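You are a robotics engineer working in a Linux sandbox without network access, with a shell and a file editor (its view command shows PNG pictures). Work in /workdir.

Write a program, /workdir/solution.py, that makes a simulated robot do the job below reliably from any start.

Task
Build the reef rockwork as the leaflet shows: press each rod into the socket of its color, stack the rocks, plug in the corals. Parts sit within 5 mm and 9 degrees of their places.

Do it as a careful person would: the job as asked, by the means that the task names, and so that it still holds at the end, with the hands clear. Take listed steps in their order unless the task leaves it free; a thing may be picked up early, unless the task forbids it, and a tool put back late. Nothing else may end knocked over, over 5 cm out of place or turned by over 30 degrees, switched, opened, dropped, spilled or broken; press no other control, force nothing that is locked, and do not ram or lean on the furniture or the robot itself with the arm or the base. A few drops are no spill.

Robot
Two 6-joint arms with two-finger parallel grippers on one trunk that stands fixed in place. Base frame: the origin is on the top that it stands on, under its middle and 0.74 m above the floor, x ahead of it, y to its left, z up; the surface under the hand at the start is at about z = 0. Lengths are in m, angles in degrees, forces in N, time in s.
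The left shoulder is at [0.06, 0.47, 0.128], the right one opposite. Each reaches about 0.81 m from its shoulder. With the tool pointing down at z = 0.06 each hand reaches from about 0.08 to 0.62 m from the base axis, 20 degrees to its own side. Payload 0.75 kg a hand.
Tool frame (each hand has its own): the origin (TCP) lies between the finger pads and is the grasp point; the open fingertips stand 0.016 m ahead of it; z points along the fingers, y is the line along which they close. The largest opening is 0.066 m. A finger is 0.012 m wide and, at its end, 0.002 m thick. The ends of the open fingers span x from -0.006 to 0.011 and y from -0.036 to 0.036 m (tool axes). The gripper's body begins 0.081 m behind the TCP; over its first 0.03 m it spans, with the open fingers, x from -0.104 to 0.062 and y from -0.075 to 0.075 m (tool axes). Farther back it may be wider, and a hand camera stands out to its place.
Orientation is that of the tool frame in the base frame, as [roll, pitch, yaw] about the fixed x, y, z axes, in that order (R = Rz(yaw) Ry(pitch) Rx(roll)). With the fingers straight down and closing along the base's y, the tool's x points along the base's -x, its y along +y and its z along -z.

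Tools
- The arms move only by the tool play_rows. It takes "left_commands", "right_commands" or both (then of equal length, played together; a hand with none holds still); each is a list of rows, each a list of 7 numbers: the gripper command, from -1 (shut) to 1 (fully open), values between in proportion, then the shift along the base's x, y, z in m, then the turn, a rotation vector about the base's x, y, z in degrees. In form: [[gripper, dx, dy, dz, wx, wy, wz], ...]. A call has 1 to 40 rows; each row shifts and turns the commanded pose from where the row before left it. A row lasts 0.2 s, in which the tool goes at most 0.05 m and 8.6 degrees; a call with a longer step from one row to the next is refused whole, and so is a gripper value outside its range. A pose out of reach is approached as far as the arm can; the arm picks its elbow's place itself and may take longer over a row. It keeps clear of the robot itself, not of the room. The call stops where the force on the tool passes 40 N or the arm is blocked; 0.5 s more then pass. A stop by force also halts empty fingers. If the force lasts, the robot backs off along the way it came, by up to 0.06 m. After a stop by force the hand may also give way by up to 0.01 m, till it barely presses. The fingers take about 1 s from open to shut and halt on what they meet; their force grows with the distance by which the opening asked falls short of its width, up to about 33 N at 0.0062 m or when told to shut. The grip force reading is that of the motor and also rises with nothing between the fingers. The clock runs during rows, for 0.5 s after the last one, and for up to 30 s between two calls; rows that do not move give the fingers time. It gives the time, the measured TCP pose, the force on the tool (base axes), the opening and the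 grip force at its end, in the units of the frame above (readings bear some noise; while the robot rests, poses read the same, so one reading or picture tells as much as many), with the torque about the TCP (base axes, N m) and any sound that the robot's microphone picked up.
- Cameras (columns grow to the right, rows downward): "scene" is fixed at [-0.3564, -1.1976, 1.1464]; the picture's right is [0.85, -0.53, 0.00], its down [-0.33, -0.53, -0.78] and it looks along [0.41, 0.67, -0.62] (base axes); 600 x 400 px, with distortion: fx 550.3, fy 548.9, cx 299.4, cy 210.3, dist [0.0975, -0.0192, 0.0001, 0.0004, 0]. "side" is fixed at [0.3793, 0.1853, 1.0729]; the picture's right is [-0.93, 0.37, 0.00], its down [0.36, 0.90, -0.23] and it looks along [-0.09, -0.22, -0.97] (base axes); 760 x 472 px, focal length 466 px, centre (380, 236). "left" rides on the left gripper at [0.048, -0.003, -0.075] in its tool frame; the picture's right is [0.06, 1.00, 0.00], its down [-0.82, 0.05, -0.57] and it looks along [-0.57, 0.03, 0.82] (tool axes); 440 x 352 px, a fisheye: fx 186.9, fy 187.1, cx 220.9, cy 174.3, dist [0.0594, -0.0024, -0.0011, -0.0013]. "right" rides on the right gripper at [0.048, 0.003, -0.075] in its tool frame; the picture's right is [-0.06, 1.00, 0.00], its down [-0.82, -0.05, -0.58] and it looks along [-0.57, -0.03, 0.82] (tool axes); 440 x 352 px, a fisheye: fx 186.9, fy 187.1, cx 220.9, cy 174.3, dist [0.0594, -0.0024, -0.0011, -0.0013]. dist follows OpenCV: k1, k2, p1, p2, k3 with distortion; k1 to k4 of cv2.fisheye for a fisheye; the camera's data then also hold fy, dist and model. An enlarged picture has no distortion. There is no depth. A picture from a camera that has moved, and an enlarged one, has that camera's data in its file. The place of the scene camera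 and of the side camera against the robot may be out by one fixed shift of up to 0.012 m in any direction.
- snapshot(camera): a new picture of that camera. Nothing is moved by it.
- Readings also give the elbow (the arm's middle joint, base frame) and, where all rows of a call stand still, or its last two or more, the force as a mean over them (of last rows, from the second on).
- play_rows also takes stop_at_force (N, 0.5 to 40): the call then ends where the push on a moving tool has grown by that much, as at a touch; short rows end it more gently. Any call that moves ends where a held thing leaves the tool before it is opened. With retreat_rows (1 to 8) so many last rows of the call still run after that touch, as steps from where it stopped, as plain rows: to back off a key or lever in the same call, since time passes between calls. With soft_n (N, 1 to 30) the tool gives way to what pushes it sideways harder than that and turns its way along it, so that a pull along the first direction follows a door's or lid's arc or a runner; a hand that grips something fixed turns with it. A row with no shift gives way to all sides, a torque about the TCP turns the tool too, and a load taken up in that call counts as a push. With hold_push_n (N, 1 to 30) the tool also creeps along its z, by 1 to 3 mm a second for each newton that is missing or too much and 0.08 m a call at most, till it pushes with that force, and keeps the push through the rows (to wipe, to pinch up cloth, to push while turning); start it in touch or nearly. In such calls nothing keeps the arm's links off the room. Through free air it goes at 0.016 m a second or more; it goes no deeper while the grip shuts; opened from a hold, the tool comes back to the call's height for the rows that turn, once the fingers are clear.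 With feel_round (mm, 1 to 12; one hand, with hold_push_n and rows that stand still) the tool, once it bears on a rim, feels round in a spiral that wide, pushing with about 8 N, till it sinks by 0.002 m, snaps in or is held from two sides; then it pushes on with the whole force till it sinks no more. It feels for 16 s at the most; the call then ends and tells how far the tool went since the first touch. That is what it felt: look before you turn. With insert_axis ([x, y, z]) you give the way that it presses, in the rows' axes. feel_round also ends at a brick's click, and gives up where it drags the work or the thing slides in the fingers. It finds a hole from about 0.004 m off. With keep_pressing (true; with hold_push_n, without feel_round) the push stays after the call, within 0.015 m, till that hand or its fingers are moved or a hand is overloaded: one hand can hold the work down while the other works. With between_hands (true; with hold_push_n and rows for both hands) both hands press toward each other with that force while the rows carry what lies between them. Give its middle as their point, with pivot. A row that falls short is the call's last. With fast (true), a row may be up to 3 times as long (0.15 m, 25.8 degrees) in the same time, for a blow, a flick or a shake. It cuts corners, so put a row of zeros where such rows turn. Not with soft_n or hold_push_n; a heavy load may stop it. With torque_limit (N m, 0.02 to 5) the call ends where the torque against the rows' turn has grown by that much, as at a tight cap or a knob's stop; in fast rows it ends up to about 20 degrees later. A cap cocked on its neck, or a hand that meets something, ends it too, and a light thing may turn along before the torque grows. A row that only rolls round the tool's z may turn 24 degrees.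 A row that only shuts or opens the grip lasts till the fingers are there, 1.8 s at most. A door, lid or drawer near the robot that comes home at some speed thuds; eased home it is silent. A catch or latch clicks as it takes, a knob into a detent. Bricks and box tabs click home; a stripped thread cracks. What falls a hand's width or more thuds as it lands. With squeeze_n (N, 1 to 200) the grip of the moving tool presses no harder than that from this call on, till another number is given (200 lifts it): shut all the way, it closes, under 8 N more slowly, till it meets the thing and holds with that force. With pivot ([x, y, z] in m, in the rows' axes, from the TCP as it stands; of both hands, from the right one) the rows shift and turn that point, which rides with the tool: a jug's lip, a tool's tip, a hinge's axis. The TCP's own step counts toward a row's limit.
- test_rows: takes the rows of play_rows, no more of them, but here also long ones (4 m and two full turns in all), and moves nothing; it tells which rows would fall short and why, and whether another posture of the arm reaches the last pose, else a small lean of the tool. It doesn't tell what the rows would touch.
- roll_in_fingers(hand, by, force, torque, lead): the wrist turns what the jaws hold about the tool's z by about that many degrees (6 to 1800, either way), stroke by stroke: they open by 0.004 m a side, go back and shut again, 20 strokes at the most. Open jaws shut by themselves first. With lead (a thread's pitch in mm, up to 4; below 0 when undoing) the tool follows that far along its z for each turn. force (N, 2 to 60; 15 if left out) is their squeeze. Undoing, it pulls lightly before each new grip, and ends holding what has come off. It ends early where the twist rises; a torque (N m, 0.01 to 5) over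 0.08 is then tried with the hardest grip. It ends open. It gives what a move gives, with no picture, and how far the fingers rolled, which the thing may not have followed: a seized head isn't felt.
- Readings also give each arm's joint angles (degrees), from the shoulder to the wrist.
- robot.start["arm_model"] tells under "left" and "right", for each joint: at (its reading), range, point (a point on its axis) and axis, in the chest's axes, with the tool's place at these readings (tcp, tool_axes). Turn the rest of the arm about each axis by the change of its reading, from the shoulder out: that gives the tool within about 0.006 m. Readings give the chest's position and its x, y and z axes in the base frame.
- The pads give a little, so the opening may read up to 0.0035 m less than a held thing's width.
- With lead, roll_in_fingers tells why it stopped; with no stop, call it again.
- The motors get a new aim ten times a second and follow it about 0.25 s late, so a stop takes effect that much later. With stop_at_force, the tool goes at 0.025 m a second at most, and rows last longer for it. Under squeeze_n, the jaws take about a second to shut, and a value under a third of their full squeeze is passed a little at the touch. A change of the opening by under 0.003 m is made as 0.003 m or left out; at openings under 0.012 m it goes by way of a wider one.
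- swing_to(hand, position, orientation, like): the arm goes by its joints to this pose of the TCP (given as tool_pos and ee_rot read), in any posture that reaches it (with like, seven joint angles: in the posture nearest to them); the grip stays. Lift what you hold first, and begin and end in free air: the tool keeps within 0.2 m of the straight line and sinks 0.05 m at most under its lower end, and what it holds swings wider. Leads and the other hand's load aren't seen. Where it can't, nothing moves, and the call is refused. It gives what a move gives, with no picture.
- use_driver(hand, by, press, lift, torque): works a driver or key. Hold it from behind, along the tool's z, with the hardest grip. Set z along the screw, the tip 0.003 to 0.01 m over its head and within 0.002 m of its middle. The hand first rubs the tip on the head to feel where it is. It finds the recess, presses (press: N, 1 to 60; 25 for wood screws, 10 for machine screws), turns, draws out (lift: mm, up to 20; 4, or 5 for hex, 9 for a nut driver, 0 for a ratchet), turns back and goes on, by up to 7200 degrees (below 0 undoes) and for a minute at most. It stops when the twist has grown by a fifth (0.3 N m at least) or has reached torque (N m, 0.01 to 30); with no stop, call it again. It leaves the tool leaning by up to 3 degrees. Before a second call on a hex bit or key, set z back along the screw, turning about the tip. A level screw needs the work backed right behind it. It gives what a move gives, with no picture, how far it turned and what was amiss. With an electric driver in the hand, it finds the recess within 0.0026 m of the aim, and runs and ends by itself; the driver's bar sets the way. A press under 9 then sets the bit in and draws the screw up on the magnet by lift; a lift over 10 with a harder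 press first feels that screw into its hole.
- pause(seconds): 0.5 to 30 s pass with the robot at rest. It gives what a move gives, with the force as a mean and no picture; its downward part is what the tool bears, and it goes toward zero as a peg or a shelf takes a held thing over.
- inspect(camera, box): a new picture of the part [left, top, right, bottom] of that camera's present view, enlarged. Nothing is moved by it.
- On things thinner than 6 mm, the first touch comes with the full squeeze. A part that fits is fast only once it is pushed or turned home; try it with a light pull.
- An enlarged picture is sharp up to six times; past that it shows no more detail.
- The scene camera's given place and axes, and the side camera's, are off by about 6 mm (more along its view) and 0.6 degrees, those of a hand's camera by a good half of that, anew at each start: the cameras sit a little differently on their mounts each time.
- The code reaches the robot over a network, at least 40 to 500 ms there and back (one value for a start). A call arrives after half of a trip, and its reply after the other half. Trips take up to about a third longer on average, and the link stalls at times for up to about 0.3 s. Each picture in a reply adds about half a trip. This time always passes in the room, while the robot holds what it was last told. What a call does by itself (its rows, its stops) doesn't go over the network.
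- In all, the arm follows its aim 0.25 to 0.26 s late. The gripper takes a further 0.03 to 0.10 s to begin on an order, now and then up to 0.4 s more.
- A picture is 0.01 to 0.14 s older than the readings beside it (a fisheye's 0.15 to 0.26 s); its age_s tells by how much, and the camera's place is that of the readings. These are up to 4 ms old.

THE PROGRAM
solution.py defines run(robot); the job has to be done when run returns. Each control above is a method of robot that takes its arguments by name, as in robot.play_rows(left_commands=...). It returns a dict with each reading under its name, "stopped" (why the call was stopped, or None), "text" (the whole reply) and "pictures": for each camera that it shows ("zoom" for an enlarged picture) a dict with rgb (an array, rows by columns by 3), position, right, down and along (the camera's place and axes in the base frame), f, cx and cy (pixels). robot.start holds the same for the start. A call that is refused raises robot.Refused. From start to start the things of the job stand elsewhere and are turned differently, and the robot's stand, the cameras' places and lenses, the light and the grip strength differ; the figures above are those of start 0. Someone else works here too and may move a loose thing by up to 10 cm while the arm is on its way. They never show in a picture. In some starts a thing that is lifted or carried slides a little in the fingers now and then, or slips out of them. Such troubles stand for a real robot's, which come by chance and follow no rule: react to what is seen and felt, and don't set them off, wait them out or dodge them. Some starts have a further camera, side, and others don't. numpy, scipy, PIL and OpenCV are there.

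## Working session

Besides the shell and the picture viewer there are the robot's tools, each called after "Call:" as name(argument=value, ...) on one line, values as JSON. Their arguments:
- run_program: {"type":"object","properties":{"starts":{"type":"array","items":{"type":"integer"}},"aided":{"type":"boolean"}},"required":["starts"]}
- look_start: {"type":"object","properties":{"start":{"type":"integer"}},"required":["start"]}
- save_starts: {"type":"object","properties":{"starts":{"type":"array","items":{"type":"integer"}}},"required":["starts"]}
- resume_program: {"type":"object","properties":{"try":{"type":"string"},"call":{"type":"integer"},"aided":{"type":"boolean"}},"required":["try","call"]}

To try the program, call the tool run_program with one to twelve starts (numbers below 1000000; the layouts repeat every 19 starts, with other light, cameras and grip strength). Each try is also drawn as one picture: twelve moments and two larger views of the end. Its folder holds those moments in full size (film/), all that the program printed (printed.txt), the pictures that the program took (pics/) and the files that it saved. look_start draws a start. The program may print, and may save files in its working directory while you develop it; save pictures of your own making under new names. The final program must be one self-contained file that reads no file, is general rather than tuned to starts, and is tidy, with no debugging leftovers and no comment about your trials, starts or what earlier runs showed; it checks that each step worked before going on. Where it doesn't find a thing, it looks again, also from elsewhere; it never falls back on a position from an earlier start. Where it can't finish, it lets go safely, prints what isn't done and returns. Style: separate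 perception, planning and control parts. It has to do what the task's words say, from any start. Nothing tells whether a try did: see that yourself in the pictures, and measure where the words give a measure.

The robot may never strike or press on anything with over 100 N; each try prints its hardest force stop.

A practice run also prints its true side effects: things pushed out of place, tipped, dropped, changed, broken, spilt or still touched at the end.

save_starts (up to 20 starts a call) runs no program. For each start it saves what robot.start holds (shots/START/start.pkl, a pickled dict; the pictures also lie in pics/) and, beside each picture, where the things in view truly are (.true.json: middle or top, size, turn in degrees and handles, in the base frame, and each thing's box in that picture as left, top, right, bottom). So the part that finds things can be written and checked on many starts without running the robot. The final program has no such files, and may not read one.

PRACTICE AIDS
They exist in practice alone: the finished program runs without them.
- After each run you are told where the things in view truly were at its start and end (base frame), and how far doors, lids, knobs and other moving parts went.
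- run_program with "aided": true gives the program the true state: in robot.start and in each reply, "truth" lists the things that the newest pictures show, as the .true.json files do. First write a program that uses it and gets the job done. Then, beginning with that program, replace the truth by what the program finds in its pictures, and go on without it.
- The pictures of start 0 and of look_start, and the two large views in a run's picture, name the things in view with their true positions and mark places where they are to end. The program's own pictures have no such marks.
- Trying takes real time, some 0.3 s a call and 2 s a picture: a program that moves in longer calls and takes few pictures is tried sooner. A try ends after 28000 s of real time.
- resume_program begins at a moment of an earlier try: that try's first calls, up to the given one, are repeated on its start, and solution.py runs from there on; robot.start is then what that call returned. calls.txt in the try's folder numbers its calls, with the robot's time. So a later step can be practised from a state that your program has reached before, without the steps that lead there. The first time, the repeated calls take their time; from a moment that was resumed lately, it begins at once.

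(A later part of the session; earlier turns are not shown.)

```bash
cd /workdir && cat dev/src/75_crew.py dev/src/70_arm.py
```

```text
# =============================================================================
# Control: both arms in the scene, and their looks
# =============================================================================

UNSURVEYED = [Block(pose((0.3, 0.0, 0.0)), (1.0, 1.0, 0.115)), Block(pose((0.75, 0.0, 0.0)), (0.3, 1.0, 0.24))]


class Crew:
    """Moves the arms through free space, one at a time, and takes pictures with them."""

    def __init__(self, robot, scene):
        self.scene = scene
        self.arms = {side: Arm(robot, side) for side in ("left", "right")}
        self.models = [arm.model for arm in self.arms.values()]
        self.unknown = UNSURVEYED
        self.generator = np.random.default_rng(0)

    def other(self, arm):
        return next(each for each in self.arms.values() if each is not arm)

    def accepts(self, side, q, opening):
        return self.arms[side].accepts(q, opening)

    def robot_blocks(self, arm):
        other = self.other(arm)
        return trunk_blocks(self.models) + arm_blocks(other.model, other.joints, None if other.load is None else other.gap)

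    def space(self, arm, touched=()):
        load = None if arm.load is None else np.c_[apply(arm.held, arm.load.spheres[:, :3]), arm.load.spheres[:, 3]]
        other = self.other(arm)
        offered = [] if other.load is None else other.load.blocks(other.load_frame)
        return Space(arm.model, self.robot_blocks(arm) + offered + self.unknown + self.scene.blocks(touched),
                     max(arm.gap, arm.opening), load, [block for thing in touched for block in thing.blocks()])

    def travel(self, arm, goal):
        route = self.space(arm).path(arm.joints, goal)
        if route is None:
            raise Trouble(f"the {arm.side} arm has no free way")
        arm.follow(route[1:], step=0.04)

    def rest(self, arm):
        posture = polar_posture(arm.model, *REST)
        if np.abs(arm.joints - posture).max() > rad(8):
            self.travel(arm, posture)

    def take_turn(self, side):
        """Gives the table to one arm."""
        self.rest(self.other(self.arms[side]))
        return self.arms[side]

    def look(self, arm, points=None, margin=10.0):
        load = None if arm.load is None else apply(arm.held, arm.load.cloud)
        return View(arm.picture(points, margin), arm.model, arm.gap, self.robot_blocks(arm), load)

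    def look_at_load(self, arm):
        return View(arm.picture(apply(arm.load_frame, arm.load.cloud), 25), arm.model, arm.gap)

    def look_round(self, arm, points, subject, near=None, above=0.0, margin=None, slope=55):
        """Views of points on the subject's things from different sides; enlarged ones if a margin is given."""
        load = None if arm.load is None else apply(arm.held, arm.load.cloud)
        postures = viewpoints(self.space(arm), points, self.scene.blocks(subject) + self.robot_blocks(arm),
                              arm.model.clear_pixels(arm.model.lens, arm.gap, load),
                              arm.joints if near is None else near, self.generator, above, rad(slope))
        if not len(postures):
            raise Trouble(f"the {arm.side} arm cannot get a view of the {subject[0].name}")
        views = []
        for posture in postures:
            self.travel(arm, posture)
            views.append(self.look(arm) if margin is None else self.look(arm, points, margin))
        return views

    def survey(self, vary=0.0):
        """Views of the whole table from high above; `vary` takes them from other places."""
        views = []
        for side in self.arms:
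            arm = self.take_turn(side)
            for stand in SURVEY:
                posture = polar_posture(arm.model, *(stand + vary * self.generator.uniform(-1, 1, 4) * (15, 0.04, 0, 8)))
                if arm.model.slack(posture) > 0 and self.space(arm).path(arm.joints, posture) is not None:
                    self.travel(arm, posture)
                    views.append(self.look(arm))
        return views

    def view_rings(self, arm, plate, postures):
        """Enlarged views of the plate's rings, and where this arm last saw the plate."""
        views = []
        for posture in postures:
            self.travel(arm, posture)
            views.append(self.look(arm, apply(plate, SOCKETS), 28))
            rings = find_rings(self.look(arm)) if find_rings(views[-1]) is None else None
            if rings is not None:
                plate = plate_through(rings)
                views[-1] = self.look(arm, rings, 20)
        return views, plate

    def prepare(self):
        """Calibrates both arms against the plate and finds where everything is."""
        for arm in self.arms.values():
            arm.set_fingers(FULL_GAP)
            self.rest(arm)
        for attempt in range(4):
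            views = self.survey(vary=min(attempt, 1))
            if self.calibrate(views):
                break
        else:
            raise Trouble("the plate's rings were not seen well enough")
        for attempt in range(3):
            self.find_missing(views)
            if attempt == 2 or len(self.scene.known()) == len(self.scene.things):
                break
            views = views + self.survey(vary=1.0)
        self.unknown = UNSURVEYED[1:] if self.scene.leaflet.frame is None else []

    def calibrate(self, survey):
        """Looks at the plate's rings from many postures; tells whether that has calibrated the arms."""
        for model in self.models:
            model.cast = colour_cast([view for view in survey if view.model is model])
        seen = [(view.model, rings) for view in survey for rings in [find_rings(view)] if rings is not None]
        if not seen:
            return False
        views = []
        for side in self.arms:
            arm = self.take_turn(side)
            plate = plate_through(np.median([rings for model, rings in seen if model is arm.model] or [seen[-1][1]], axis=0))
            found, plate = self.view_rings(arm, plate, calibration_postures(self.space(arm), plate, 10, self.generator))
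            views += found
        for view in views:
            rings = find_rings(view) if view.model is not arm.model else None
            if rings is not None:
                again = self.view_rings(self.take_turn(view.model.side), plate_through(rings), [view.motors + view.model.offsets])[0]
                self.scene.plate.frame = calibrate_on_views(self.models, views + again, survey, plate)
                break
        for arm in self.arms.values():
            if self.scene.plate.frame is None:
                arm.model.errors = np.zeros_like(arm.model.errors)
            arm.aimed = arm.tool
        return self.scene.plate.frame is not None

    def find_missing(self, views):
        for thing in self.scene.things:
            if thing.frame is None and all(thing is not arm.load for arm in self.arms.values()):
                fit = locate(thing, views, self.scene)
                in_place = self.scene.ready(thing) and fit_placed(thing, views, self.scene, self.scene.goal(thing))
                if in_place and (fit is None or in_place.agreement > fit.agreement - 0.1):
                    fit = in_place
                if fit is not None and fit.agreement > 0.3:
                    thing.frame = fit.frame
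# =============================================================================
# Control: one arm
# =============================================================================

STIFFNESS = np.array([240.0, 240.0, 215.0, 65.0, 65.0, 65.0])  # of the joints, in N m per radian
TOUCH = (5.0, 5.0)
PICTURE_AGE = 0.4  # a picture lags the readings by less than this


class Trouble(Exception):
    """A step did not go as planned."""


class Arm:
    """Moves one arm in the calibrated frame and makes up for its joints' friction."""

    def __init__(self, robot, side):
        self.robot, self.side = robot, side
        self.model = ArmModel(robot.start, side)
        self.opening = FULL_GAP
        self.load = None  # the part in the fingers
        self.grasped = self.held = None  # its pose in the tool frame: as it was taken, and as last seen
        self.source = self.target = None  # the frames between which it is being carried
        self.snapped = False  # whether a snap has been heard since the fingers last moved
        self.command = tool_of(robot.start, side)
        self.sag = np.zeros(6)  # command minus reading, without the friction's share
        self._read(robot.start)
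        self.sense = np.zeros(6)  # the way each joint last turned, and where it then was
        self.mark = self.motors
        self.aimed = self.tool

    def _read(self, reply):
        self.reply = reply
        self.motors = self.model.given.solve(tool_of(reply, self.side))
        self.gap = reply[self.side + "_finger_gap"]
        self.pressing = reply[self.side + "_ft_force"][2]
        self.snapped |= "snap" in str(reply.get("heard"))

    @property
    def joints(self):
        return self.motors + self.model.offsets

    @property
    def tool(self):
        return self.model.forward(self.joints)

    @property
    def load_frame(self):
        return self.tool @ self.held

    @property
    def friction(self):
        """By how much each joint trails its command."""
        stretch = norm(self.model.links(self.motors)[1][:2] - self.model.shoulder[:2])
        return rad([0.27, 0.2 + 0.7 * stretch, 0.41, 0.12, 0.1, 0.22])

    def _rows(self, commands, opening):
        """The rows that lead through commanded poses."""
        grip = float(np.clip(2 * opening / FULL_GAP - 1, -1.0, 1.0))
        steps = [difference(before, after) for before, after in zip([self.command, *commands], commands)]
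        return {self.side + "_commands": [[grip, *step[:3].tolist(), *np.degrees(step[3:]).tolist()] for step in steps]}

    def _play(self, commands, still):
        """Sends commanded poses; tells why the robot stopped, if it did."""
        commands = list(commands) + [commands[-1]] * still
        for first in range(0, len(commands), 40):
            batch = commands[first:first + 40]
            self._read(self.robot.play_rows(**self._rows(batch, self.opening)))
            self.command = batch[-1]
            if self.reply["stopped"]:
                self.command = tool_of(self.reply, self.side)
                return self.reply["stopped"]
            if "out of reach" in self.reply["text"]:
                self.command = self.model.given.forward(self.motors + self.sag + self.sense * self.friction)
                return "out of reach"
        return None

    def _aim(self, aims, step):
        """Commands joint vectors, with as many rows between them as keep the steps short."""
        given = self.model.given
        rows = [given.solve(self.command)]
        for aim in np.clip(aims, given.stops[0] + rad(0.7), given.stops[1] - rad(0.7)):
            for count in itertools.count(1):
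                piece = np.linspace(rows[-1], aim, count + 1)
                tools = given.forward(piece)
                steps = np.array([difference(a, b) for a, b in zip(tools, tools[1:])])
                if norm(steps[:, :3]).max() <= step and norm(steps[:, 3:]).max() <= rad(7.5):
                    break
            rows += list(piece[1:])
        return self._play(given.forward(np.array(rows[1:])), 1)

    def accepts(self, q, opening):
        """Whether the robot would take the arm straight down to a posture, and a little farther toward its base."""
        given, inward = self.model.given, -np.array([np.cos(q[0]), np.sin(q[0]), 0.0])
        tools = shifted(np.tile(self.model.forward(q), (9, 1, 1)), 0.002 * inward + np.outer(np.linspace(0.06, -0.004, 9), UP))
        descent = self.model.solve(tools) - self.model.offsets + self.sag
        way = np.linspace(given.solve(self.command), descent[0], 16)[1:-1]
        return "would fall short" not in self.robot.test_rows(**self._rows(given.forward(np.vstack([way, descent])), opening))["text"]

    def follow(self, route, step=0.03, free=True):
        """Passes through joint waypoints; `free` says that nothing is touched on the way."""
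        friction, before, aims = self.friction, self.motors, []
        for waypoint in np.asarray(route) - self.model.offsets:
            moves = np.abs(waypoint - self.mark) > rad(0.15)
            self.sense = np.where(moves, np.sign(waypoint - self.mark), self.sense)
            self.mark = np.where(moves, waypoint, self.mark)
            aims.append(waypoint + self.sag + self.sense * friction)
        stopped = self._aim(aims, step)
        self.aimed = self.model.forward(route[-1])
        if free and stopped and (stopped != "out of reach" or norm(self.tool[:3, 3] - self.aimed[:3, 3]) > 0.015):
            raise Trouble(f"the {self.side} arm was stopped: {stopped}")
        if free and not stopped:
            self.sag += np.where(np.abs(self.motors - before) > rad(3), 0.8, 0.4) * (waypoint - self.motors)
        return stopped

    def line(self, target, step=0.02, free=True):
        """Moves the tool straight to a pose."""
        whole = difference(self.aimed, target)
        count = int(max(norm(whole[:3]) / step, norm(whole[3:]) / rad(6))) + 1
        route = self.model.solve(np.array([nudged(self.aimed, whole * k / count) for k in range(1, count + 1)]))
        if np.abs(np.diff(np.vstack([self.joints, route]), axis=0)).max() > rad(45):
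            raise Trouble(f"the {self.side} arm cannot go straight there")
        return self.follow(route, step + 0.012, free)

    def settle(self, target, point=np.zeros(3), within=0.001, tries=3):
        """Brings a point of the tool frame exactly over its place, ready to go straight down.

        The joints stick and slip, so each correction backs them off and brings them in again,
        the way they will turn on the way down.
        """
        goal = self.model.solve(target) - self.model.offsets
        down = np.linalg.solve(self.model.jacobian(goal), np.r_[-0.01 * UP, 0, 0, 0])
        self.line(target)
        for attempt in range(tries):
            miss = apply(self.tool, point) - apply(target, point)
            sense = np.where(np.abs(down) > rad(0.15), np.sign(down), self.sense)
            if norm(miss * (1, 1, 0.5)) < within and np.all(sense == self.sense):
                break
            self.sense, self.mark = sense, goal
            aim, back = goal + self.sag + sense * self.friction, sense * (2 * self.friction + rad(0.5)) + 0.5 * down
            if self._aim([aim - share * back for share in (1.0, 1.0, 0.67, 0.33, 0.0)], 0.04):
                break
            self.sag += max(0.35, 0.7 - 0.1 * attempt) * (goal - self.motors)

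    def descend(self, target, point):
        """Comes straight down until a point of the tool is at its place; tells by how much it misses that."""
        lead = 0.001
        for _ in range(4):
            stopped = self.line(shifted(target, lead * UP), step=0.01, free=False)
            miss = apply(self.tool, point) - apply(target, point)
            if stopped or abs(miss[2]) < 0.0012:
                break
            lead = max(lead - np.clip(miss[2], -0.003, 0.003), -0.005)
            if miss[2] < 0:
                self.line(shifted(target, (lead + 0.006) * UP), step=0.01, free=False)
        return apply(self.tool, point) - apply(target, point)

    def push(self, target, point, force):
        """Aims at a pose and adds what bends the soft joints into a downward force at a point of the tool."""
        q = self.model.solve(target)
        wrench = np.r_[-force * UP, np.cross(target[:3, :3] @ point, -force * UP)]
        self.aimed, self.mark = target, q - self.model.offsets
        self.sense = np.clip((self.mark - self.motors) / rad(0.15), -1.0, 1.0)
        bend = self.model.jacobian(q).T @ wrench / STIFFNESS
        return self._aim([self.mark + self.sag + self.sense * self.friction + bend], 0.008)

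    def bear_down(self, target, point, forces, firm=np.inf, stride=0.0):
        """Lowers a point of the tool to its place at the target, or a little past it, pressing harder where it sticks.

        Under the height `firm` it uses up to the second of the two forces, not the first, and long strides.
        Tells whether something snapped, or took the whole force near the target.
        """
        def height():
            return apply(self.tool, point)[2] - apply(target, point)[2]

        force, home, past = 0.0, False, 0.004
        while height() > -past and not self.snapped:
            before = height()
            lead = max(min(0.003, before + past + 0.001), min(before, stride) if before < firm and not force else 0.0)
            stopped = self.push(shifted(target, (before - lead) * UP), point, force)
            limit, stuck = forces[int(height() < firm)], before - height() < 0.0008
            if stopped or stuck and (self.pressing >= limit or force > limit + 8):
                home = height() < 0.003
                break
            if before - height() > 0.003:
                force = max(force - 5.0, 0.0)
            elif stuck:
                force += np.clip(limit + 1 - self.pressing, 2.0, 5.0)
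        self.push(self.tool, point, 0.0)
        return home or self.snapped

    def set_fingers(self, opening):
        """Opens or shuts the fingers and waits for them."""
        travel, self.opening, self.snapped = abs(opening - self.gap), opening, False
        if travel > 0.002:
            self._play([self.command], 1 + int(travel / 0.015))

    def wait(self):
        self._play([self.command], 4)

    def picture(self, points=None, margin=10.0):
        """The hand camera's whole picture, or an enlarged one of the region that holds the points."""
        time.sleep(PICTURE_AGE)
        if points is None:
            return self.robot.snapshot(camera=self.side)["pictures"][self.side]
        lens = self.model.lens
        pixels = np.clip(lens.project(apply(inverse(self.model.camera(self.motors)), points)), 0, lens.size)
        half = np.clip(np.ptp(pixels, axis=0).max() / 2 + margin, 30, 150)
        middle = np.clip((pixels.min(axis=0) + pixels.max(axis=0)) / 2, half, lens.size - half)
        box = [int(value) for value in np.r_[middle - half, middle + half]]
        return self.robot.inspect(camera=self.side, box=box)["pictures"]["zoom"]
```

```bash
cd /workdir && cat dev/src/80_job.py
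```

```text
# =============================================================================
# Control: the job
# =============================================================================

ENTERED = 0.005  # a part that has gone in so far stays there
SEARCH = ((0.0, 0.0), (0.0022, 0.0), (-0.0022, 0.0), (0.0, 0.002), (0.0, -0.002))  # along and across the camera's view
ATTEMPTS = 12


class Builder:
    """Puts in the parts one after the other, and checks each with the hand cameras."""

    def __init__(self, robot):
        self.robot = robot
        self.scene = Scene()
        self.crew = Crew(robot, self.scene)
        self.planner = Planner(self.scene, self.crew.models, self.crew.accepts)
        self.carry = None  # the one under way
        self.failures = (Trouble, robot.Refused)
        self.undone = list(self.scene.parts)

    def build(self):
        self.crew.prepare()
        for _ in range(2):
            while self.undone:
                self.install(self.undone[0])
                self.undone.pop(0)
            self.review()
            if not self.undone:
                break

    def install(self, part):
        for attempt in range(1, ATTEMPTS + 1):
            try:
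                if self.advance(part):
                    return
            except self.failures as trouble:
                print(f"{part.name}: {trouble}")
                part.placed = False
                if self.carry is not None:
                    self.planner.shun(self.carry)
                self.recover(let_go=attempt % 3 == 0)
        raise Trouble(f"the {part.name} could not be put in")

    def advance(self, part):
        """Does the next thing that a part needs; tells whether it now sits in its place."""
        for arm in self.crew.arms.values():
            if arm.load is part:
                return self.deliver(arm)
        self.carry = None
        side = None if part.placed else self.inspect(part)
        if part.placed and isinstance(part, Rock) and self.scene.seated(part):
            return True
        carry = self.planner.press(part) if part.placed and isinstance(part, Rod) else self.planner.carry(part, side)
        if carry is None:
            raise Trouble("no arm can take it")
        arm, self.carry = self.crew.take_turn(carry.side), carry
        if part.placed:
            return self.press(arm, part, carry) if isinstance(part, Rod) else self.reseat(arm, part, carry)
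        self.pick(arm, part, carry)
        if carry.final:
            return self.deliver(arm)
        if carry.relay is None:
            self.set_down(arm, carry.target)
        else:
            self.hand_over(arm, carry)
        return False

    def inspect(self, part):
        """Takes a close look at a part and at what is near it; tells which arm did."""
        if part.frame is None:
            self.crew.find_missing(self.crew.survey(vary=1.0))
        if part.frame is None:
            raise Trouble("not found")
        carry = self.planner.carry(part)
        if carry is None:
            arm, near = self.crew.take_turn("left" if part.frame[1, 3] > 0 else "right"), None
        else:
            arm = self.crew.take_turn(carry.side)
            near = arm.model.solve(shifted(carry.source @ carry.grasp, 0.08 * UP))
        arm.set_fingers(FULL_GAP)
        views = self.crew.look_round(arm, outline_points(part), [part], near, above=LOOSE_TOP + 0.01)
        fit = self.scene.engaged(part) and fit_placed(part, views, self.scene, part.frame)
        if fit:
            part.frame = fit.frame
        elif not track(part, views, self.scene):
            part.frame = None
            raise Trouble("it is not where it was")
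        track_neighbours(part, views, self.scene)
        part.placed = self.scene.engaged(part)
        return arm.side

    def grasp(self, arm, part, carry):
        """Closes the fingers on a part, after a last look from straight above it."""
        rise = approach_height(part, carry.source, carry.grasp)
        arm.set_fingers(part.opening)
        self.crew.travel(arm, arm.model.solve(shifted(carry.source @ carry.grasp, rise * UP)))
        view = self.crew.look(arm, apply(carry.source, part.cloud), 15)
        fit = fit_close(part, view, self.scene, carry.source)
        if not convincing(fit, 0.6):
            raise Trouble("it has moved")
        part.frame = nearest(part.equivalents(fit.frame), carry.source)
        tool = part.frame @ carry.grasp
        arm.settle(shifted(tool, rise * UP), PAD, within=0.0012)
        miss = arm.descend(tool, PAD)
        if miss[2] > 0.004 or norm(miss[:2]) > 0.007:
            raise Trouble("the fingers met something")
        arm.set_fingers(0.0)
        if not part.grip[0] < arm.gap < part.grip[1]:
            raise Trouble("the fingers missed it")
        arm.held = arm.grasped = inverse(arm.tool) @ part.frame
        arm.held[1, 3] -= span_between_fingers(apply(arm.held, part.surface)).mean() if isinstance(part, Rock) else arm.held[1, 3]
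        arm.load, arm.source, arm.target = part, carry.source, carry.target
        part.frame, part.placed = None, False
        return rise

    def pick(self, arm, part, carry):
        rise = self.grasp(arm, part, carry)
        self.lift(arm, max(rise, 0.045))
        self.measure_load(arm)

    def lift(self, arm, height, way=UP):
        """Goes straight up, as far as the arm can."""
        for share in (1.0, 0.75, 0.5, 0.25):
            target = shifted(arm.aimed, share * height * way)
            if arm.model.slack(arm.model.solve(target)) > -rad(2.5):
                return arm.line(target, step=0.012, free=False)

    def measure_load(self, arm):
        """Looks where the part sits in the fingers."""
        view = self.crew.look_at_load(arm)
        if arm.gap < arm.load.grip[0]:
            raise Trouble("it slipped out of the fingers")
        fit, slid = fit_held(arm.load, view, arm.grasped)
        arm.held = inverse(view.tool) @ fit.frame
        arm.grasped = arm.held if slid else arm.grasped

    def deliver(self, arm):
        """Brings the held part to its place and lets go; tells whether it sits there."""
        part = arm.load
        for _ in range(2):
            self.sight_supports(arm, self.hover_pose(arm))
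            self.crew.travel(arm, arm.model.solve(self.hover_pose(arm)))
            if not plate_has_moved(self.crew.look(arm), self.scene):
                break
        for offset in SEARCH:
            self.measure_load(arm)
            view = heading_of(apply(arm.tool, PAD) - arm.model.camera(arm.motors)[:3, 3])
            goal = shifted(self.seat_pose(arm), about(2, view) @ (*offset, 0.0))
            arm.settle(shifted(goal @ inverse(arm.held), (part.depth + 0.004) * UP), arm.held[:3, 3])
            home = self.insert(arm, goal)
            height = 0.0 if arm.snapped else max(arm.load_frame[2, 3] - goal[2, 3], 0.0)
            if height < part.depth - ENTERED or not self.draw_out(arm, max(part.depth + 0.005 - height, 0.009)):
                self.release(arm, shifted(goal, height * UP), placed=True)
                return self.check(arm, part) and home
        raise Trouble("it does not go in")

    def seat_pose(self, arm):
        """The held part's goal, turned as planned if the part's turn is free."""
        goal = nearest(arm.load.equivalents(self.scene.goal(arm.load)), arm.target)
        if arm.model.slack(arm.model.solve(goal @ inverse(arm.held))) < -rad(1.5):
            goals, merit = self.planner.at_seat(arm.side, arm.load, inverse(arm.held)[None])
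            if not np.isfinite(merit[0]):
                self.put_aside(arm)
                raise Trouble("its place is out of reach with this grip")
            goal = arm.target = goals[0]
        return goal

    def hover_pose(self, arm):
        return shifted(self.seat_pose(arm) @ inverse(arm.held), (arm.load.depth + CLEAR_ABOVE) * UP)

    def sight_supports(self, arm, hover):
        """Measures what the held part is to go into or onto; follows the plate if that has been moved."""
        scene, part, near = self.scene, arm.load, arm.model.solve(hover)
        for attempt in range(3):
            points = np.vstack([entry + lathe((0.013, 0.0), (0.005, -0.012), count=4) for entry in scene.entries(part)])
            self.crew.take_turn(arm.side)
            views = self.crew.look_round(arm, points, part.supports, near, above=scene.top() + 0.012, margin=16)
            if fit_supports(part, views, scene):
                return
            track(scene.plate, self.crew.survey(vary=min(attempt, 1)), scene)
        raise Trouble("its place was not found")

    def insert(self, arm, goal):
        """Lowers the held part toward its goal; tells whether it was pressed home."""
        part = arm.load
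        home = arm.bear_down(goal @ inverse(arm.held), arm.held[:3, 3], part.forces, part.depth - part.lead_in, part.stride)
        if not home or arm.gap < part.grip[0]:
            self.measure_load(arm)
        return home

    def draw_out(self, arm, rise):
        """Lifts a part that has not gone in, and tells whether it came free; one that sticks is put back."""
        part, stalled = arm.load, arm.aimed
        self.lift(arm, rise)
        rock = part.supports[0]
        stuck = isinstance(part, Coral) and has_risen(rock, self.crew.look(arm, outline_points(rock)), self.scene, rise)
        if stuck:
            arm.line(stalled, step=0.005, free=False)
        return not stuck

    def set_down(self, arm, frame):
        """Puts the held part on the table."""
        self.crew.travel(arm, arm.model.solve(shifted(frame @ inverse(arm.held), 0.05 * UP)))
        self.measure_load(arm)
        arm.line(shifted(frame @ inverse(arm.held), 0.012 * UP), step=0.012)
        self.lower_and_release(arm, frame)

    def hand_over(self, giver, carry):
        """Holds the part out for the other arm, which takes it and puts it on the table."""
        part, taker = giver.load, self.crew.other(giver)
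        self.crew.travel(giver, giver.model.solve(carry.target @ inverse(giver.held)))
        self.measure_load(giver)
        self.grasp(taker, part, replace(carry.relay, source=giver.load_frame))
        giver.load = None
        giver.set_fingers(FULL_GAP)
        self.lift(giver, BACK_OUT, -giver.aimed[:3, 2])
        self.lift(taker, 0.06)
        self.measure_load(taker)
        self.crew.rest(taker)
        self.crew.rest(giver)
        self.put_aside(taker)

    def lower_and_release(self, arm, frame):
        arm.bear_down(shifted(frame @ inverse(arm.held), -0.004 * UP), arm.held[:3, 3], TOUCH)
        self.release(arm, arm.load_frame, placed=False)

    def put_aside(self, arm):
        """Puts the held part on the table nearby, if need be as it lay before, or else on whatever is under it."""
        part = arm.load
        for postures in (part.steady_postures(), part.turned(arm.source[:3, :3])):
            stop = self.planner.nearest_stop(arm.side, part, inverse(arm.held), arm.tool[:3, 3], postures)
            if stop is not None:
                return self.set_down(arm, stop)
        self.lower_and_release(arm, shifted(arm.load_frame, -apply(arm.load_frame, arm.load.cloud)[:, 2].min() * UP))

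    def release(self, arm, frame, placed):
        part, arm.load = arm.load, None
        part.frame, part.placed = frame, placed
        arm.set_fingers(part.opening)
        self.lift(arm, approach_height(part, frame, inverse(arm.held)) + 0.01)

    def check(self, arm, part):
        """Looks whether a part that has just been put in sits in its place."""
        scene = self.scene
        views = self.crew.look_round(arm, outline_points(part), [part], margin=25, slope=45)
        part.placed = False
        fit = fit_placed(part, views, scene, part.frame)
        if fit is None:
            raise Trouble("it is not where it was put")
        part.frame = fit.frame
        if not scene.seated(part):
            fit_plate(part.middle, views, scene)
        part.placed = scene.engaged(part)
        if scene.seated(part) and isinstance(part, Rod):
            part.frame = scene.goal(part)
        return scene.seated(part)

    def reseat(self, arm, part, carry):
        """Takes a part that is in or on its supports again, and brings it home."""
        self.grasp(arm, part, carry)
        goal = self.seat_pose(arm)
        if isinstance(part, Rock):
            height = arm.load_frame[2, 3] - goal[2, 3]
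            arm.line(shifted(goal @ inverse(arm.held), (height + 0.004) * UP), free=False)
        home = self.insert(arm, goal)
        self.release(arm, shifted(goal, max(arm.load_frame[2, 3] - goal[2, 3], 0.0) * UP), placed=True)
        return self.check(arm, part) and home

    def press(self, arm, rod, carry):
        """Presses a rod home by its top, with the shut fingers."""
        top, tool = apply(inverse(carry.grasp), UP * rod.height), carry.source @ carry.grasp
        arm.set_fingers(0.0)
        self.crew.travel(arm, arm.model.solve(shifted(tool, 0.025 * UP)))
        arm.settle(shifted(tool, 0.005 * UP), top, within=0.0008, tries=5)
        home = arm.bear_down(shifted(tool, (rod.seat[2, 3] - rod.frame[2, 3]) * UP), top, rod.forces)
        self.lift(arm, 0.04)
        arm.set_fingers(rod.opening)
        rod.frame = self.scene.goal(rod)
        return self.check(arm, rod) and home

    def review(self):
        """Looks at the corals once more: they are only in their places if all that is under them is."""
        scene = self.scene
        corals = [part for part in scene.parts if isinstance(part, Coral)]
        arm = min(self.crew.arms.values(), key=lambda each: norm(each.tool[:3, 3] - scene.plate.middle))
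        points = np.vstack([outline_points(coral) for coral in corals])
        views = self.crew.look_round(arm, points, corals, above=scene.top() + 0.02, margin=12)
        for coral in corals:
            fit = fit_built(coral, views, scene, coral.frame, 0.001)
            if fit.seen > 0.5 and not convincing(fit):
                coral.placed = False
                self.undone.append(coral)

    def recover(self, let_go):
        """Brings the hands clear of the work, with nothing in them if `let_go` says so."""
        for arm in self.crew.arms.values():
            try:
                arm.wait()
                if arm.load is not None and arm.gap < arm.load.grip[0]:
                    arm.load = None
                if arm.load is None and arm.opening == 0.0:
                    arm.set_fingers(min(max(arm.gap + 0.02, 0.036), FULL_GAP))
                arm.aimed = arm.tool
                if arm.tool[2, 3] < 0.2:
                    self.lift(arm, 0.05)
                if arm.load is not None and let_go:
                    self.put_aside(arm)
            except self.failures as trouble:
                print(f"{arm.side} arm: {trouble}")

    def withdraw(self):
        for arm in sorted(self.crew.arms.values(), key=lambda each: each.tool[2, 3]):
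            try:
                self.crew.rest(arm)
            except self.failures as trouble:
                print(f"{arm.side} arm: {trouble}")


def run(robot):
    builder = Builder(robot)
    try:
        builder.build()
    except builder.failures as trouble:
        print(f"Stopped: {trouble}")
        builder.recover(let_go=True)
    builder.withdraw()
    names = ", ".join(part.name for part in builder.undone)
    print(f"Not done: {names}." if names else "The rockwork is built.")
```

```bash
cd /workdir && cat dev/src/60_grasps.py dev/src/55_looks.py
```

```text
# =============================================================================
# Planning: grasps, and who carries a part where
# =============================================================================

PAD = np.array([0.002, 0.0, 0.008])  # the point between the fingers that bears on a part
BACK_OUT = 0.05  # how far a hand draws back from a rock that it has handed over
CLEAR_ABOVE = 0.014  # how far a part or the fingers are kept over what they are about to meet


def pad_grasp(point, heading, pitch, roll=0.0):
    rotation = hand_rotation(heading, rad(pitch), rad(roll))
    return pose(np.asarray(point) - rotation @ PAD, rotation)


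def overhang(pitch):
    """How far the fingers' ends reach below the pad's point."""
    return 0.008 * np.cos(rad(pitch)) + (0.0075 if pitch > 0 else -0.005) * np.sin(rad(pitch))


def span_between_fingers(points, margin=0.0):
    """The range along the closing line of those points in the tool frame that the fingers would meet."""
    x, y, back = points[..., 0], points[..., 1], 0.016 - points[..., 2]
    met = y[(back > -margin) & (x > -0.001 - 0.35 * back - margin) & (x < 0.009 + 0.2 * back + margin)]
    return np.array([met.min(), met.max()])


def taper(rock, grasp):
    """How steeply a rock widens next to the fingers; where it does, they squeeze it out."""
    points = apply(inverse(grasp), rock.surface)
    return (np.ptp(span_between_fingers(points, 0.005)) - np.ptp(span_between_fingers(points))) / 0.01


def sidestepped(rock, grasp, sides, up=UP):
    """Grasps like this one in which the finger on a side comes down close to the rock, if it holds; and their costs."""
    descent = np.vstack([rock.cloud - height * up for height in np.arange(0.0, 0.04, 0.005)])
    span = span_between_fingers(apply(inverse(grasp), descent), 0.002)
    spare, slope = (FULL_GAP - np.ptp(span)) / 2 - 0.003, taper(rock, grasp)
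    return [(grasp @ pose((0.0, span.mean() - side * np.clip(spare, 0.0, 0.008), 0.0)), 10 * slope + abs(side))
            for side in sides if spare > -0.0005 and slope < 0.35]


def beside_plate(rock, grasp, up=UP):
    """Grasps like this one, and their costs, also for a rock that lies close to the plate's edge."""
    ends = apply(grasp, [(-0.003, 0.0, 0.016), (0.009, 0.0, 0.016)]) @ up
    lack = max(PLATE_SIZE[2] + 0.003 + (rock.cloud @ up).min() - ends.min(), 0.0)
    return [(variant, cost + 200 * rise) for rise in {0.0, lack}
            for variant, cost in sidestepped(rock, shifted(grasp, rise * up), (-1, 0, 1), up)]


def tight_grasps(rock):
    """Grasps near one end of a rock, which keep the hand away from one of its sides, and their costs."""
    found = []
    for end, side, way, share, twist, pitch, roll in itertools.product(
            (-1, 1), (-1, 1), (-1, 1), (0.08, 0.18, 0.28), (0, 15), (15, 30, 45, 58), (0, 7, 14, 21)):
        grasp = pad_grasp((end * share * rock.size[0], 0.0, 0.55 * rock.height),
                          np.pi * (end == way) - end * side * rad(twist), way * pitch, -end * way * side * roll)
        found += [(variant, cost + 5 * share + pitch / 60 + twist / 20 + roll / 14)
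                  for variant, cost in sidestepped(rock, grasp, [side * np.sign(grasp[1, 1])])]
    return found


@lru_cache
def grasps_of(part, cramped):
    """Tool poses in the part's frame, and their costs; `cramped` adds those for a rock in a tight place."""
    pitches = (-55, -47, -40, -33, -20, 0, 10, 20, 30, 38, 45, 52, 60, 68)
    if isinstance(part, Rod):
        # The shallow grasps take a lying rod without the fingers meeting the table.
        found = [(pad_grasp((0, 0, part.height - 0.022), 0.0, pitch), abs(pitch - 18) / 40) for pitch in pitches]
        found += [(pad_grasp((way * (0.004 - overhang(pitch - 90 * way)), 0, part.height - 0.026), 0.0, pitch),
                   2 + abs(pitch - 18) / 40) for way in (-1, 1) for pitch in pitches if way * pitch > 30]
    elif isinstance(part, Coral):
        found = [(pad_grasp((0, 0, DISC_BOTTOM + 0.0017 + overhang(pitch)), 0.0, pitch), abs(pitch - 24) / 40)
                 for pitch in pitches]
        # These take a coral that lies or stands on its crown, to lay it down where there is room to take it anew.
        found += [(pad_grasp((0, 0, DISC_TOP - 0.003), 0.0, way * pitch), 4.0) for way in (-1, 1) for pitch in (85, 100, 115, 128, 140, 150)]
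    else:
        found = [(pad_grasp((0, 0, part.height / 2), heading, pitch, roll), abs(pitch - 5) / 40 + abs(roll) / 8)
                 for heading in (0.0, np.pi) for pitch in (-25, -12, 0, 10, 20, 30, 40) for roll in (-8, 0, 8)]
        if cramped:
            found += [(variant, cost + more) for grasp, cost in found for variant, more in beside_plate(part, grasp)]
            found += tight_grasps(part)
    return np.array([grasp for grasp, _ in found]), np.array([cost for _, cost in found])


def shared_grasps(rock, rotations):
    """Grasps in a rock's frame that leave room on it for the other hand's fingers."""
    offset = max(0.011, 0.13 * rock.size[0])
    return np.array([pose((end * offset, 0.0, 0.52 * rock.height) - rotation @ PAD, rotation) for end in (-1, 1) for rotation in rotations])


def fallen_grasps(rock):
    """Grasps from above a rock that lies on its side or upside down, and their costs."""
    across = heading_of(rock.frame[:3, 1 + np.argmin(np.abs(rock.frame[2, 1:3]))])
    hands = [hand_rotation(across + side * np.pi / 2, rad(pitch)) for side in (-1, 1) for pitch in range(-45, 61, 15)]
    found = [variant for grasp in shared_grasps(rock, rock.frame[:3, :3].T @ hands)
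             for variant in beside_plate(rock, grasp, rock.frame[2, :3])]
    return np.array([grasp for grasp, _ in found]).reshape(-1, 4, 4), np.array([cost for _, cost in found])


def approach_height(part, frame, grasp):
    """How far over a grasp the hand has to be for its fingers to clear the part."""
    return max(apply(frame, part.cloud)[:, 2].max() - apply(frame @ grasp, PAD)[2] + 0.01 + CLEAR_ABOVE, 0.04)


@dataclass
class Carry:
    """One arm takes a part from one frame to another: its seat, a stop on the table, or a place in the air."""
    side: str
    grasp: np.ndarray
    source: np.ndarray
    target: np.ndarray
    final: bool
    relay: object = None  # the carry with which the other arm takes it out of the air


class Planner:
    """Plans with the scene as it is known, and with the idle arm at rest."""

    def __init__(self, scene, models, accepts):
        """accepts(side, joints, opening) tells whether the robot would go to a posture."""
        self.scene, self.models, self.accepts = scene, {model.side: model for model in models}, accepts
        self.shunned = {side: [] for side in self.models}  # postures that have failed, and how much that counts
        self.refused = {side: [] for side in self.models}  # the arm's clearances from itself that were too small

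    def other(self, side):
        return next(model for model in self.models.values() if model.side != side)

    def space(self, side, part, touched=(), other_arm=None):
        other_arm = other_arm or arm_blocks(self.other(side), polar_posture(self.other(side), *REST))
        blocks = trunk_blocks(self.models.values()) + other_arm
        return Space(self.models[side], blocks + self.scene.blocks([part, *touched]), part.opening, None,
                     [block for thing in touched for block in thing.blocks()])

    def rate_grasps(self, space, frames, grasps, rise):
        """For each grasp, the best of the part's frames and its merit.

        The hand must be able to go straight up from there by `rise`; where it cannot, the merit is -inf.
        """
        tools = (frames[None] @ grasps[:, None]).reshape(-1, 4, 4)
        postures = np.array([space.model.solve(shifted(tools, height * UP)) for height in np.linspace(0.0, rise, 4)])
        slack = np.minimum(space.model.slack(postures).min(axis=0), rad(20))
        clear = np.where((slack > 0) & (np.ptp(postures, axis=0).max(axis=-1) < rad(60)), 0.015, -1.0)
        own = np.full(len(tools), 0.004)
        for q in postures:
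            live = clear > 0.001
            if live.any():
                clear[live] = np.minimum(clear[live], space.clearance(q[live]))
                own[live] = np.minimum(own[live], space.own_clearance(q[live]))
        merit = 2 * np.sqrt(np.abs(clear) / 0.015) + slack / rad(20) + own / 0.008 - np.abs(postures[0]) @ (0, 0, 0, 0.3, 0, 0.1)
        merit -= 2.0 * (own[:, None] < np.add(self.refused[space.model.side], 0.002)).sum(axis=1)
        for q, weight in self.shunned[space.model.side]:
            merit[np.abs(postures[0] - q).max(axis=1) < rad(4)] -= weight
        merit = np.where((clear > 0.001) & (own > -0.022), merit, -np.inf).reshape(len(grasps), -1)
        return frames[merit.argmax(axis=1)], merit.max(axis=1)

    def at_source(self, side, part, grasps, frames=None):
        frames = part.equivalents(part.frame) if frames is None else frames
        rise = max(approach_height(part, part.frame, grasps[0]), 0.05)
        touched = [part, *part.supports] if part.placed and isinstance(part, Coral) else [part]
        return self.rate_grasps(self.space(side, part, touched), frames, grasps, rise)

    def at_seat(self, side, part, grasps):
        space = self.space(side, part, part.supports if isinstance(part, Coral) else ())
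        return self.rate_grasps(space, part.equivalents(self.scene.goal(part)), grasps, max(part.depth + CLEAR_ABOVE, 0.045))

    def stops(self, part, postures, near):
        """Frames in which the part can be put on a free piece of table, the nearest first."""
        spots = np.stack(np.meshgrid(np.arange(0.08, 0.52, 0.025), np.arange(-0.45, 0.46, 0.025), [0.01]), -1).reshape(-1, 3)
        blocks = self.scene.blocks([part]) + trunk_blocks(self.models.values())
        room = np.min([block.distance(spots) for block in blocks], axis=0)
        postures = np.array(postures)[::len(postures) // 16 + 1]
        points = apply(postures, part.spheres[:, :3])
        for spot in spots[np.argsort(norm(spots - near) - 2 * np.minimum(room, 0.07))] * (1, 1, 0):
            gaps = np.array([block.distance(points + spot) - part.spheres[:, 3] for block in blocks])
            free = gaps.min(axis=(0, 2)) > 0.018
            if free.any():
                yield shifted(postures[free], spot)

    def at_stop(self, side, part, frames, grasps):
        """For each of a stop's frames, and for each grasp: the equivalent frame to use and its merit."""
        space = self.space(side, part)
        return zip(*(self.rate_grasps(space, part.equivalents(frame), grasps, 0.055) for frame in frames))

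    def shun(self, carry, weight=0.7):
        for frame in (carry.source, carry.target):
            self.shunned[carry.side].append((self.models[carry.side].solve(frame @ carry.grasp), weight))

    def carry(self, part, rather=None):
        """The next carry that brings a part to its seat or to where it can be taken anew, or None."""
        for attempt in range(20):
            part.cramped = attempt > 0
            fallen = isinstance(part, Rock) and tilt_of(part.frame) > rad(50)
            carry = self.righting(part) if fallen else self.best_carry(part, rather, *grasps_of(part, part.cramped))
            if carry is not None:
                space = self.space(carry.side, part)
                q = space.model.solve(carry.source @ carry.grasp)
                own = space.own_clearance(q)[0]
                if own > 0.008 or self.accepts(carry.side, q, part.opening):
                    return carry
                self.shunned[carry.side].append((q, np.inf))
                self.refused[carry.side].append(own)
            elif attempt > 0:
                break
        self.shunned = {side: [] for side in self.models}
        return None

    def best_carry(self, part, rather, grasps, costs):
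        takes = {side: self.at_source(side, part, grasps) for side in self.models}
        puts = {side: self.at_seat(side, part, grasps) for side in self.models}
        merits = {side: takes[side][1] + puts[side][1] - costs for side in self.models}
        side = max(merits, key=lambda each: merits[each].max() + (each == rather))
        best = np.argmax(merits[side])
        if np.isfinite(merits[side][best]):
            return Carry(side, grasps[best], takes[side][0][best], puts[side][0][best], True)
        giver = max(takes, key=lambda each: (takes[each][1] - costs).max())
        taker = max(puts, key=lambda each: (puts[each][1] - costs).max())
        first, second = (np.argsort(costs - rating[1])[:min(np.isfinite(rating[1]).sum(), 30)]
                         for rating in (takes[giver], puts[taker]))
        if not len(first) or not len(second):
            return None
        middle = (self.models[giver].shoulder + self.models[taker].shoulder) / 2 * (1, 1, 0) + (0.2, 0.0, 0.0)
        options = []
        for frames in itertools.islice(self.stops(part, part.steady_postures(), middle), 150):
            targets, giving = self.at_stop(giver, part, frames, grasps[first])
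            giving = np.array(giving) + (takes[giver][1] - costs)[first]
            usable = np.flatnonzero(np.isfinite(giving.max(axis=1)))
            if len(usable):
                taking = np.array(list(self.at_stop(taker, part, frames[usable], grasps[second]))[1])
                taking = (taking + (puts[taker][1] - costs)[second]).max(axis=1)
                for index, merit in zip(usable[np.isfinite(taking)], taking[np.isfinite(taking)]):
                    best = np.argmax(giving[index])
                    options.append((merit + giving[index, best], Carry(
                        giver, grasps[first[best]], takes[giver][0][first[best]], targets[index][best], False)))
            if len(options) > 12:
                break
        return max(options, key=lambda option: option[0])[1] if options else None

    def righting(self, rock):
        """A carry that takes a fallen rock and holds it out to the other arm the right way up, or None."""
        grasps, costs = fallen_grasps(rock)
        takes = [(merit, side, grasp) for side in self.models if len(grasps)
                 for grasp, merit in zip(grasps, self.at_source(side, rock, grasps, rock.frame[None])[1] - costs)]
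        takes = sorted((take for take in takes if np.isfinite(take[0])), key=lambda take: -take[0])
        for lean in rad([0, 15, 30, 45, 60, 75]):
            options = [(merit + worth, Carry(side, grasp, rock.frame, relay.source, False, relay))
                       for merit, side, grasp in takes[:40] for way in {-lean, lean}
                       for worth, relay in self.relays(side, rock, grasp, way)]
            if options:
                return max(options, key=lambda option: option[0])[1]
        for _, side, grasp in takes[:3]:  # it is first taken, as it lies, to where there is more room
            stop = self.nearest_stop(side, rock, grasp, self.models[side].shoulder * (5, 0.5, 0), rock.turned(rock.frame[:3, :3]))
            if stop is not None:
                return Carry(side, grasp, rock.frame, stop, False)
        return None

    def relays(self, side, rock, giving, lean):
        """Ways, with their merits, for the other arm to take a rock that this one holds out at a lean."""
        giver, taker = self.models[side], self.other(side)
        span = span_between_fingers(apply(inverse(giving), rock.surface))
        giving, pitches = giving @ pose((0.0, span.mean(), 0.0)), np.tile([-25, -10, 5, 20, 35], 2)
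        grasps = shared_grasps(rock, hand_rotation(np.repeat([0.0, np.pi], 5), rad(pitches)))
        places = np.array(list(itertools.product(np.arange(0.2, 0.45, 0.06), np.arange(-0.24, 0.25, 0.08), (0.16, 0.22))))
        frames = pose(places[:, None], about(2, rad(np.arange(0, 360, 20))) @ about(1, lean)).reshape(-1, 4, 4)
        slack = np.min([giver.slack(giver.solve(frames @ giving @ pose(-back * UP))) for back in (0.0, BACK_OUT)], axis=0)
        frames, slack = frames[slack > rad(5)], slack[slack > rad(5)]
        postures = giver.solve(frames @ giving)
        slack = np.minimum(slack, taker.slack(taker.solve(shifted(frames[:, None] @ grasps, 0.03 * UP))).max(axis=1))
        slack[self.space(side, rock).clearance(postures) < 0.03] = -1.0
        for index in np.argsort(-slack)[:min(np.sum(slack > rad(5)), 3)]:
            space = self.space(taker.side, rock, (), arm_blocks(giver, postures[index], np.ptp(span)))
            merits = self.rate_grasps(space, frames[index, None], grasps, 0.06)[1] - np.abs(np.tile(pitches, 2) - 5) / 40
            if np.isfinite(merits.max()):
                yield (merits.max() + min(slack[index] / rad(20), 1.0),
                       Carry(taker.side, grasps[np.argmax(merits)], frames[index], frames[index], False))

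    def press(self, rod):
        """How to set the ends of the shut fingers on top of a rod, or None."""
        pitches = np.array([0, 10, 20, 30, 40])
        rotations = hand_rotation(0.0, rad(pitches))
        ends = np.array([(0.007 if pitch else 0.0025, 0.0, 0.016) for pitch in pitches])
        grasps = pose(UP * rod.height - np.einsum("nij,nj->ni", rotations, ends), rotations)
        ratings = {side: self.at_source(side, rod, grasps) for side in self.models}
        side = max(ratings, key=lambda each: (ratings[each][1] - pitches / 15).max())
        frames, merits = ratings[side]
        best = np.argmax(merits - pitches / 15)
        return Carry(side, grasps[best], frames[best], frames[best], True) if np.isfinite(merits[best]) else None

    def nearest_stop(self, side, part, grasp, near, postures):
        """A frame on the table for a part in one of the postures, with room for the hand that holds it."""
        options = []
        for frames in itertools.islice(self.stops(part, postures, near), 80):
            options += [(merits[0], targets[0]) for targets, merits in zip(*self.at_stop(side, part, frames, grasp[None]))
                        if np.isfinite(merits[0])]
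            if len(options) > 12:
                break
        return max(options, key=lambda option: option[0])[1] if options else None
# =============================================================================
# Planning: where to look from
# =============================================================================

def polar_posture(model, heading, radius, height, pitch):
    """A posture given from the arm's base axis; headings and pitches in degrees, outward positive."""
    heading = rad(heading) * model.outward
    position = (*(model.shoulder[:2] + radius * np.array([np.cos(heading), np.sin(heading)])), height)
    return model.solve(pose(position, hand_rotation(heading, rad(pitch))))


REST = (10, 0.26, 0.3, -12)
SURVEY = (REST, (-5, 0.42, 0.3, 15), (-35, 0.26, 0.3, -12), (-80, 0.27, 0.3, -12),
          (-85, 0.42, 0.3, 10), (-55, 0.44, 0.3, 12))


def aimed_tools(model, target, rotations, distances, pixel=(220, 95)):
    """Tool poses that show a point at this pixel of the hand camera, from these distances."""
    mount = model.mount()
    ahead = mount[:3, 3] + distances[:, None] * (model.lens.rays(pixel) @ mount[:3, :3].T)
    return pose(target - np.einsum("...ij,...j->...i", rotations, ahead), rotations)


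def calibration_postures(space, plate, count, generator):
    """Postures that show all three rings and together tell most about the arm's errors."""
    model, sockets, tries = space.model, apply(plate, SOCKETS), 1500
    rotations = hand_rotation(heading_of(plate[:3, 3] - model.shoulder) + generator.uniform(-2.2, 2.2, tries),
                              generator.uniform(-0.4, 0.9, tries), generator.uniform(-0.35, 0.35, tries))
    q, clear = space.admits(aimed_tools(model, sockets.mean(axis=0), rotations,
                                        generator.uniform(0.19, 0.36, tries)), room=0.025)
    q = q[(clear > 0) & (model.slack(q) > rad(6))]

    def pixels(errors):
        return model.lens.project(apply(inverse(model.camera(q - model.offsets, errors)), sockets))

    seen = pixels(model.errors)
    usable = np.all((seen[..., 1] > 30) & ((seen[..., 1] < 118) | (np.abs(seen[..., 0] - 220) < 30)), axis=1)
    slopes = np.stack([(pixels(model.errors + step) - seen).reshape(len(q), 6) / 0.003
                       for step in np.diag(0.01 * ERROR_SPREADS)], axis=-1)[usable]
    gains, q = np.swapaxes(slopes, 1, 2) @ slopes, q[usable]
    known, chosen = np.eye(len(ERROR_SPREADS)), []
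    for _ in range(min(count, len(q))):
        worth = np.linalg.slogdet(known + gains)[1]
        worth[chosen] = -np.inf
        chosen.append(int(np.argmax(worth)))
        known = known + gains[chosen[-1]]
    return sorted(q[chosen], key=lambda posture: posture[5])


def viewpoints(space, points, hiding, clear_pixels, near, generator, above, slope):
    """Two postures close to `near` that show the points from different sides, looking down at about a slope.

    The fingers and their load stay over the height `above`; the blocks in `hiding` may be in the way.
    """
    model, middle, tries = space.model, points.mean(axis=0), 2500
    tool = model.forward(near)
    turns = generator.normal(0.0, 1.0, (tries, 3)) * generator.uniform(0.2, 1.0, (tries, 1))
    rotations = hand_rotation(heading_of(tool[:3, 1]) - np.pi / 2 + 1.5 * turns[:, 0],
                              np.clip(0.2 + 0.6 * turns[:, 1], -0.5, 0.8), 0.2 * turns[:, 2])
    distances = generator.uniform(0.12, 0.27, tries)
    tools = aimed_tools(model, middle, rotations, distances, generator.uniform((70, 35), (370, 200), (tries, 2)))
    q, clear = space.admits(tools, room=0.022)
    usable = (clear > 0) & (model.slack(q) > rad(3)) & (space.lowest(q) > above)
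    q, distances, cameras = q[usable], distances[usable], tools[usable] @ model.mount()
    eyes = cameras[:, :3, 3]
    pixels = model.lens.project(apply(inverse(cameras), points))
    shown = cv2.erode(clear_pixels, None, iterations=6, borderValue=0)[
        tuple(np.clip(pixels, 0, model.lens.size - 1).astype(int).T[::-1])].T > 0
    for block in hiding:
        shown &= ~block.hides(np.tile(points, (len(q), 1)), np.repeat(eyes, len(points), axis=0)).reshape(shown.shape)
    rays = unit(eyes - middle)
    merit = (6 * shown.mean(axis=1) - 8 * distances - 2 * np.abs(np.arcsin(rays[:, 2]) - slope)
             - np.abs(q - near) @ (1.0, 0.5, 0.5, 0.5, 0.5, 0.4))
    chosen = []
    for _ in range(2 if len(q) else 0):
        chosen.append(np.argmax(merit))
        merit = merit - 4 * np.clip(1 - norm(rays - rays[chosen[-1]]) / 0.7, 0.0, 1.0)
    return q[chosen[::-1]]
```

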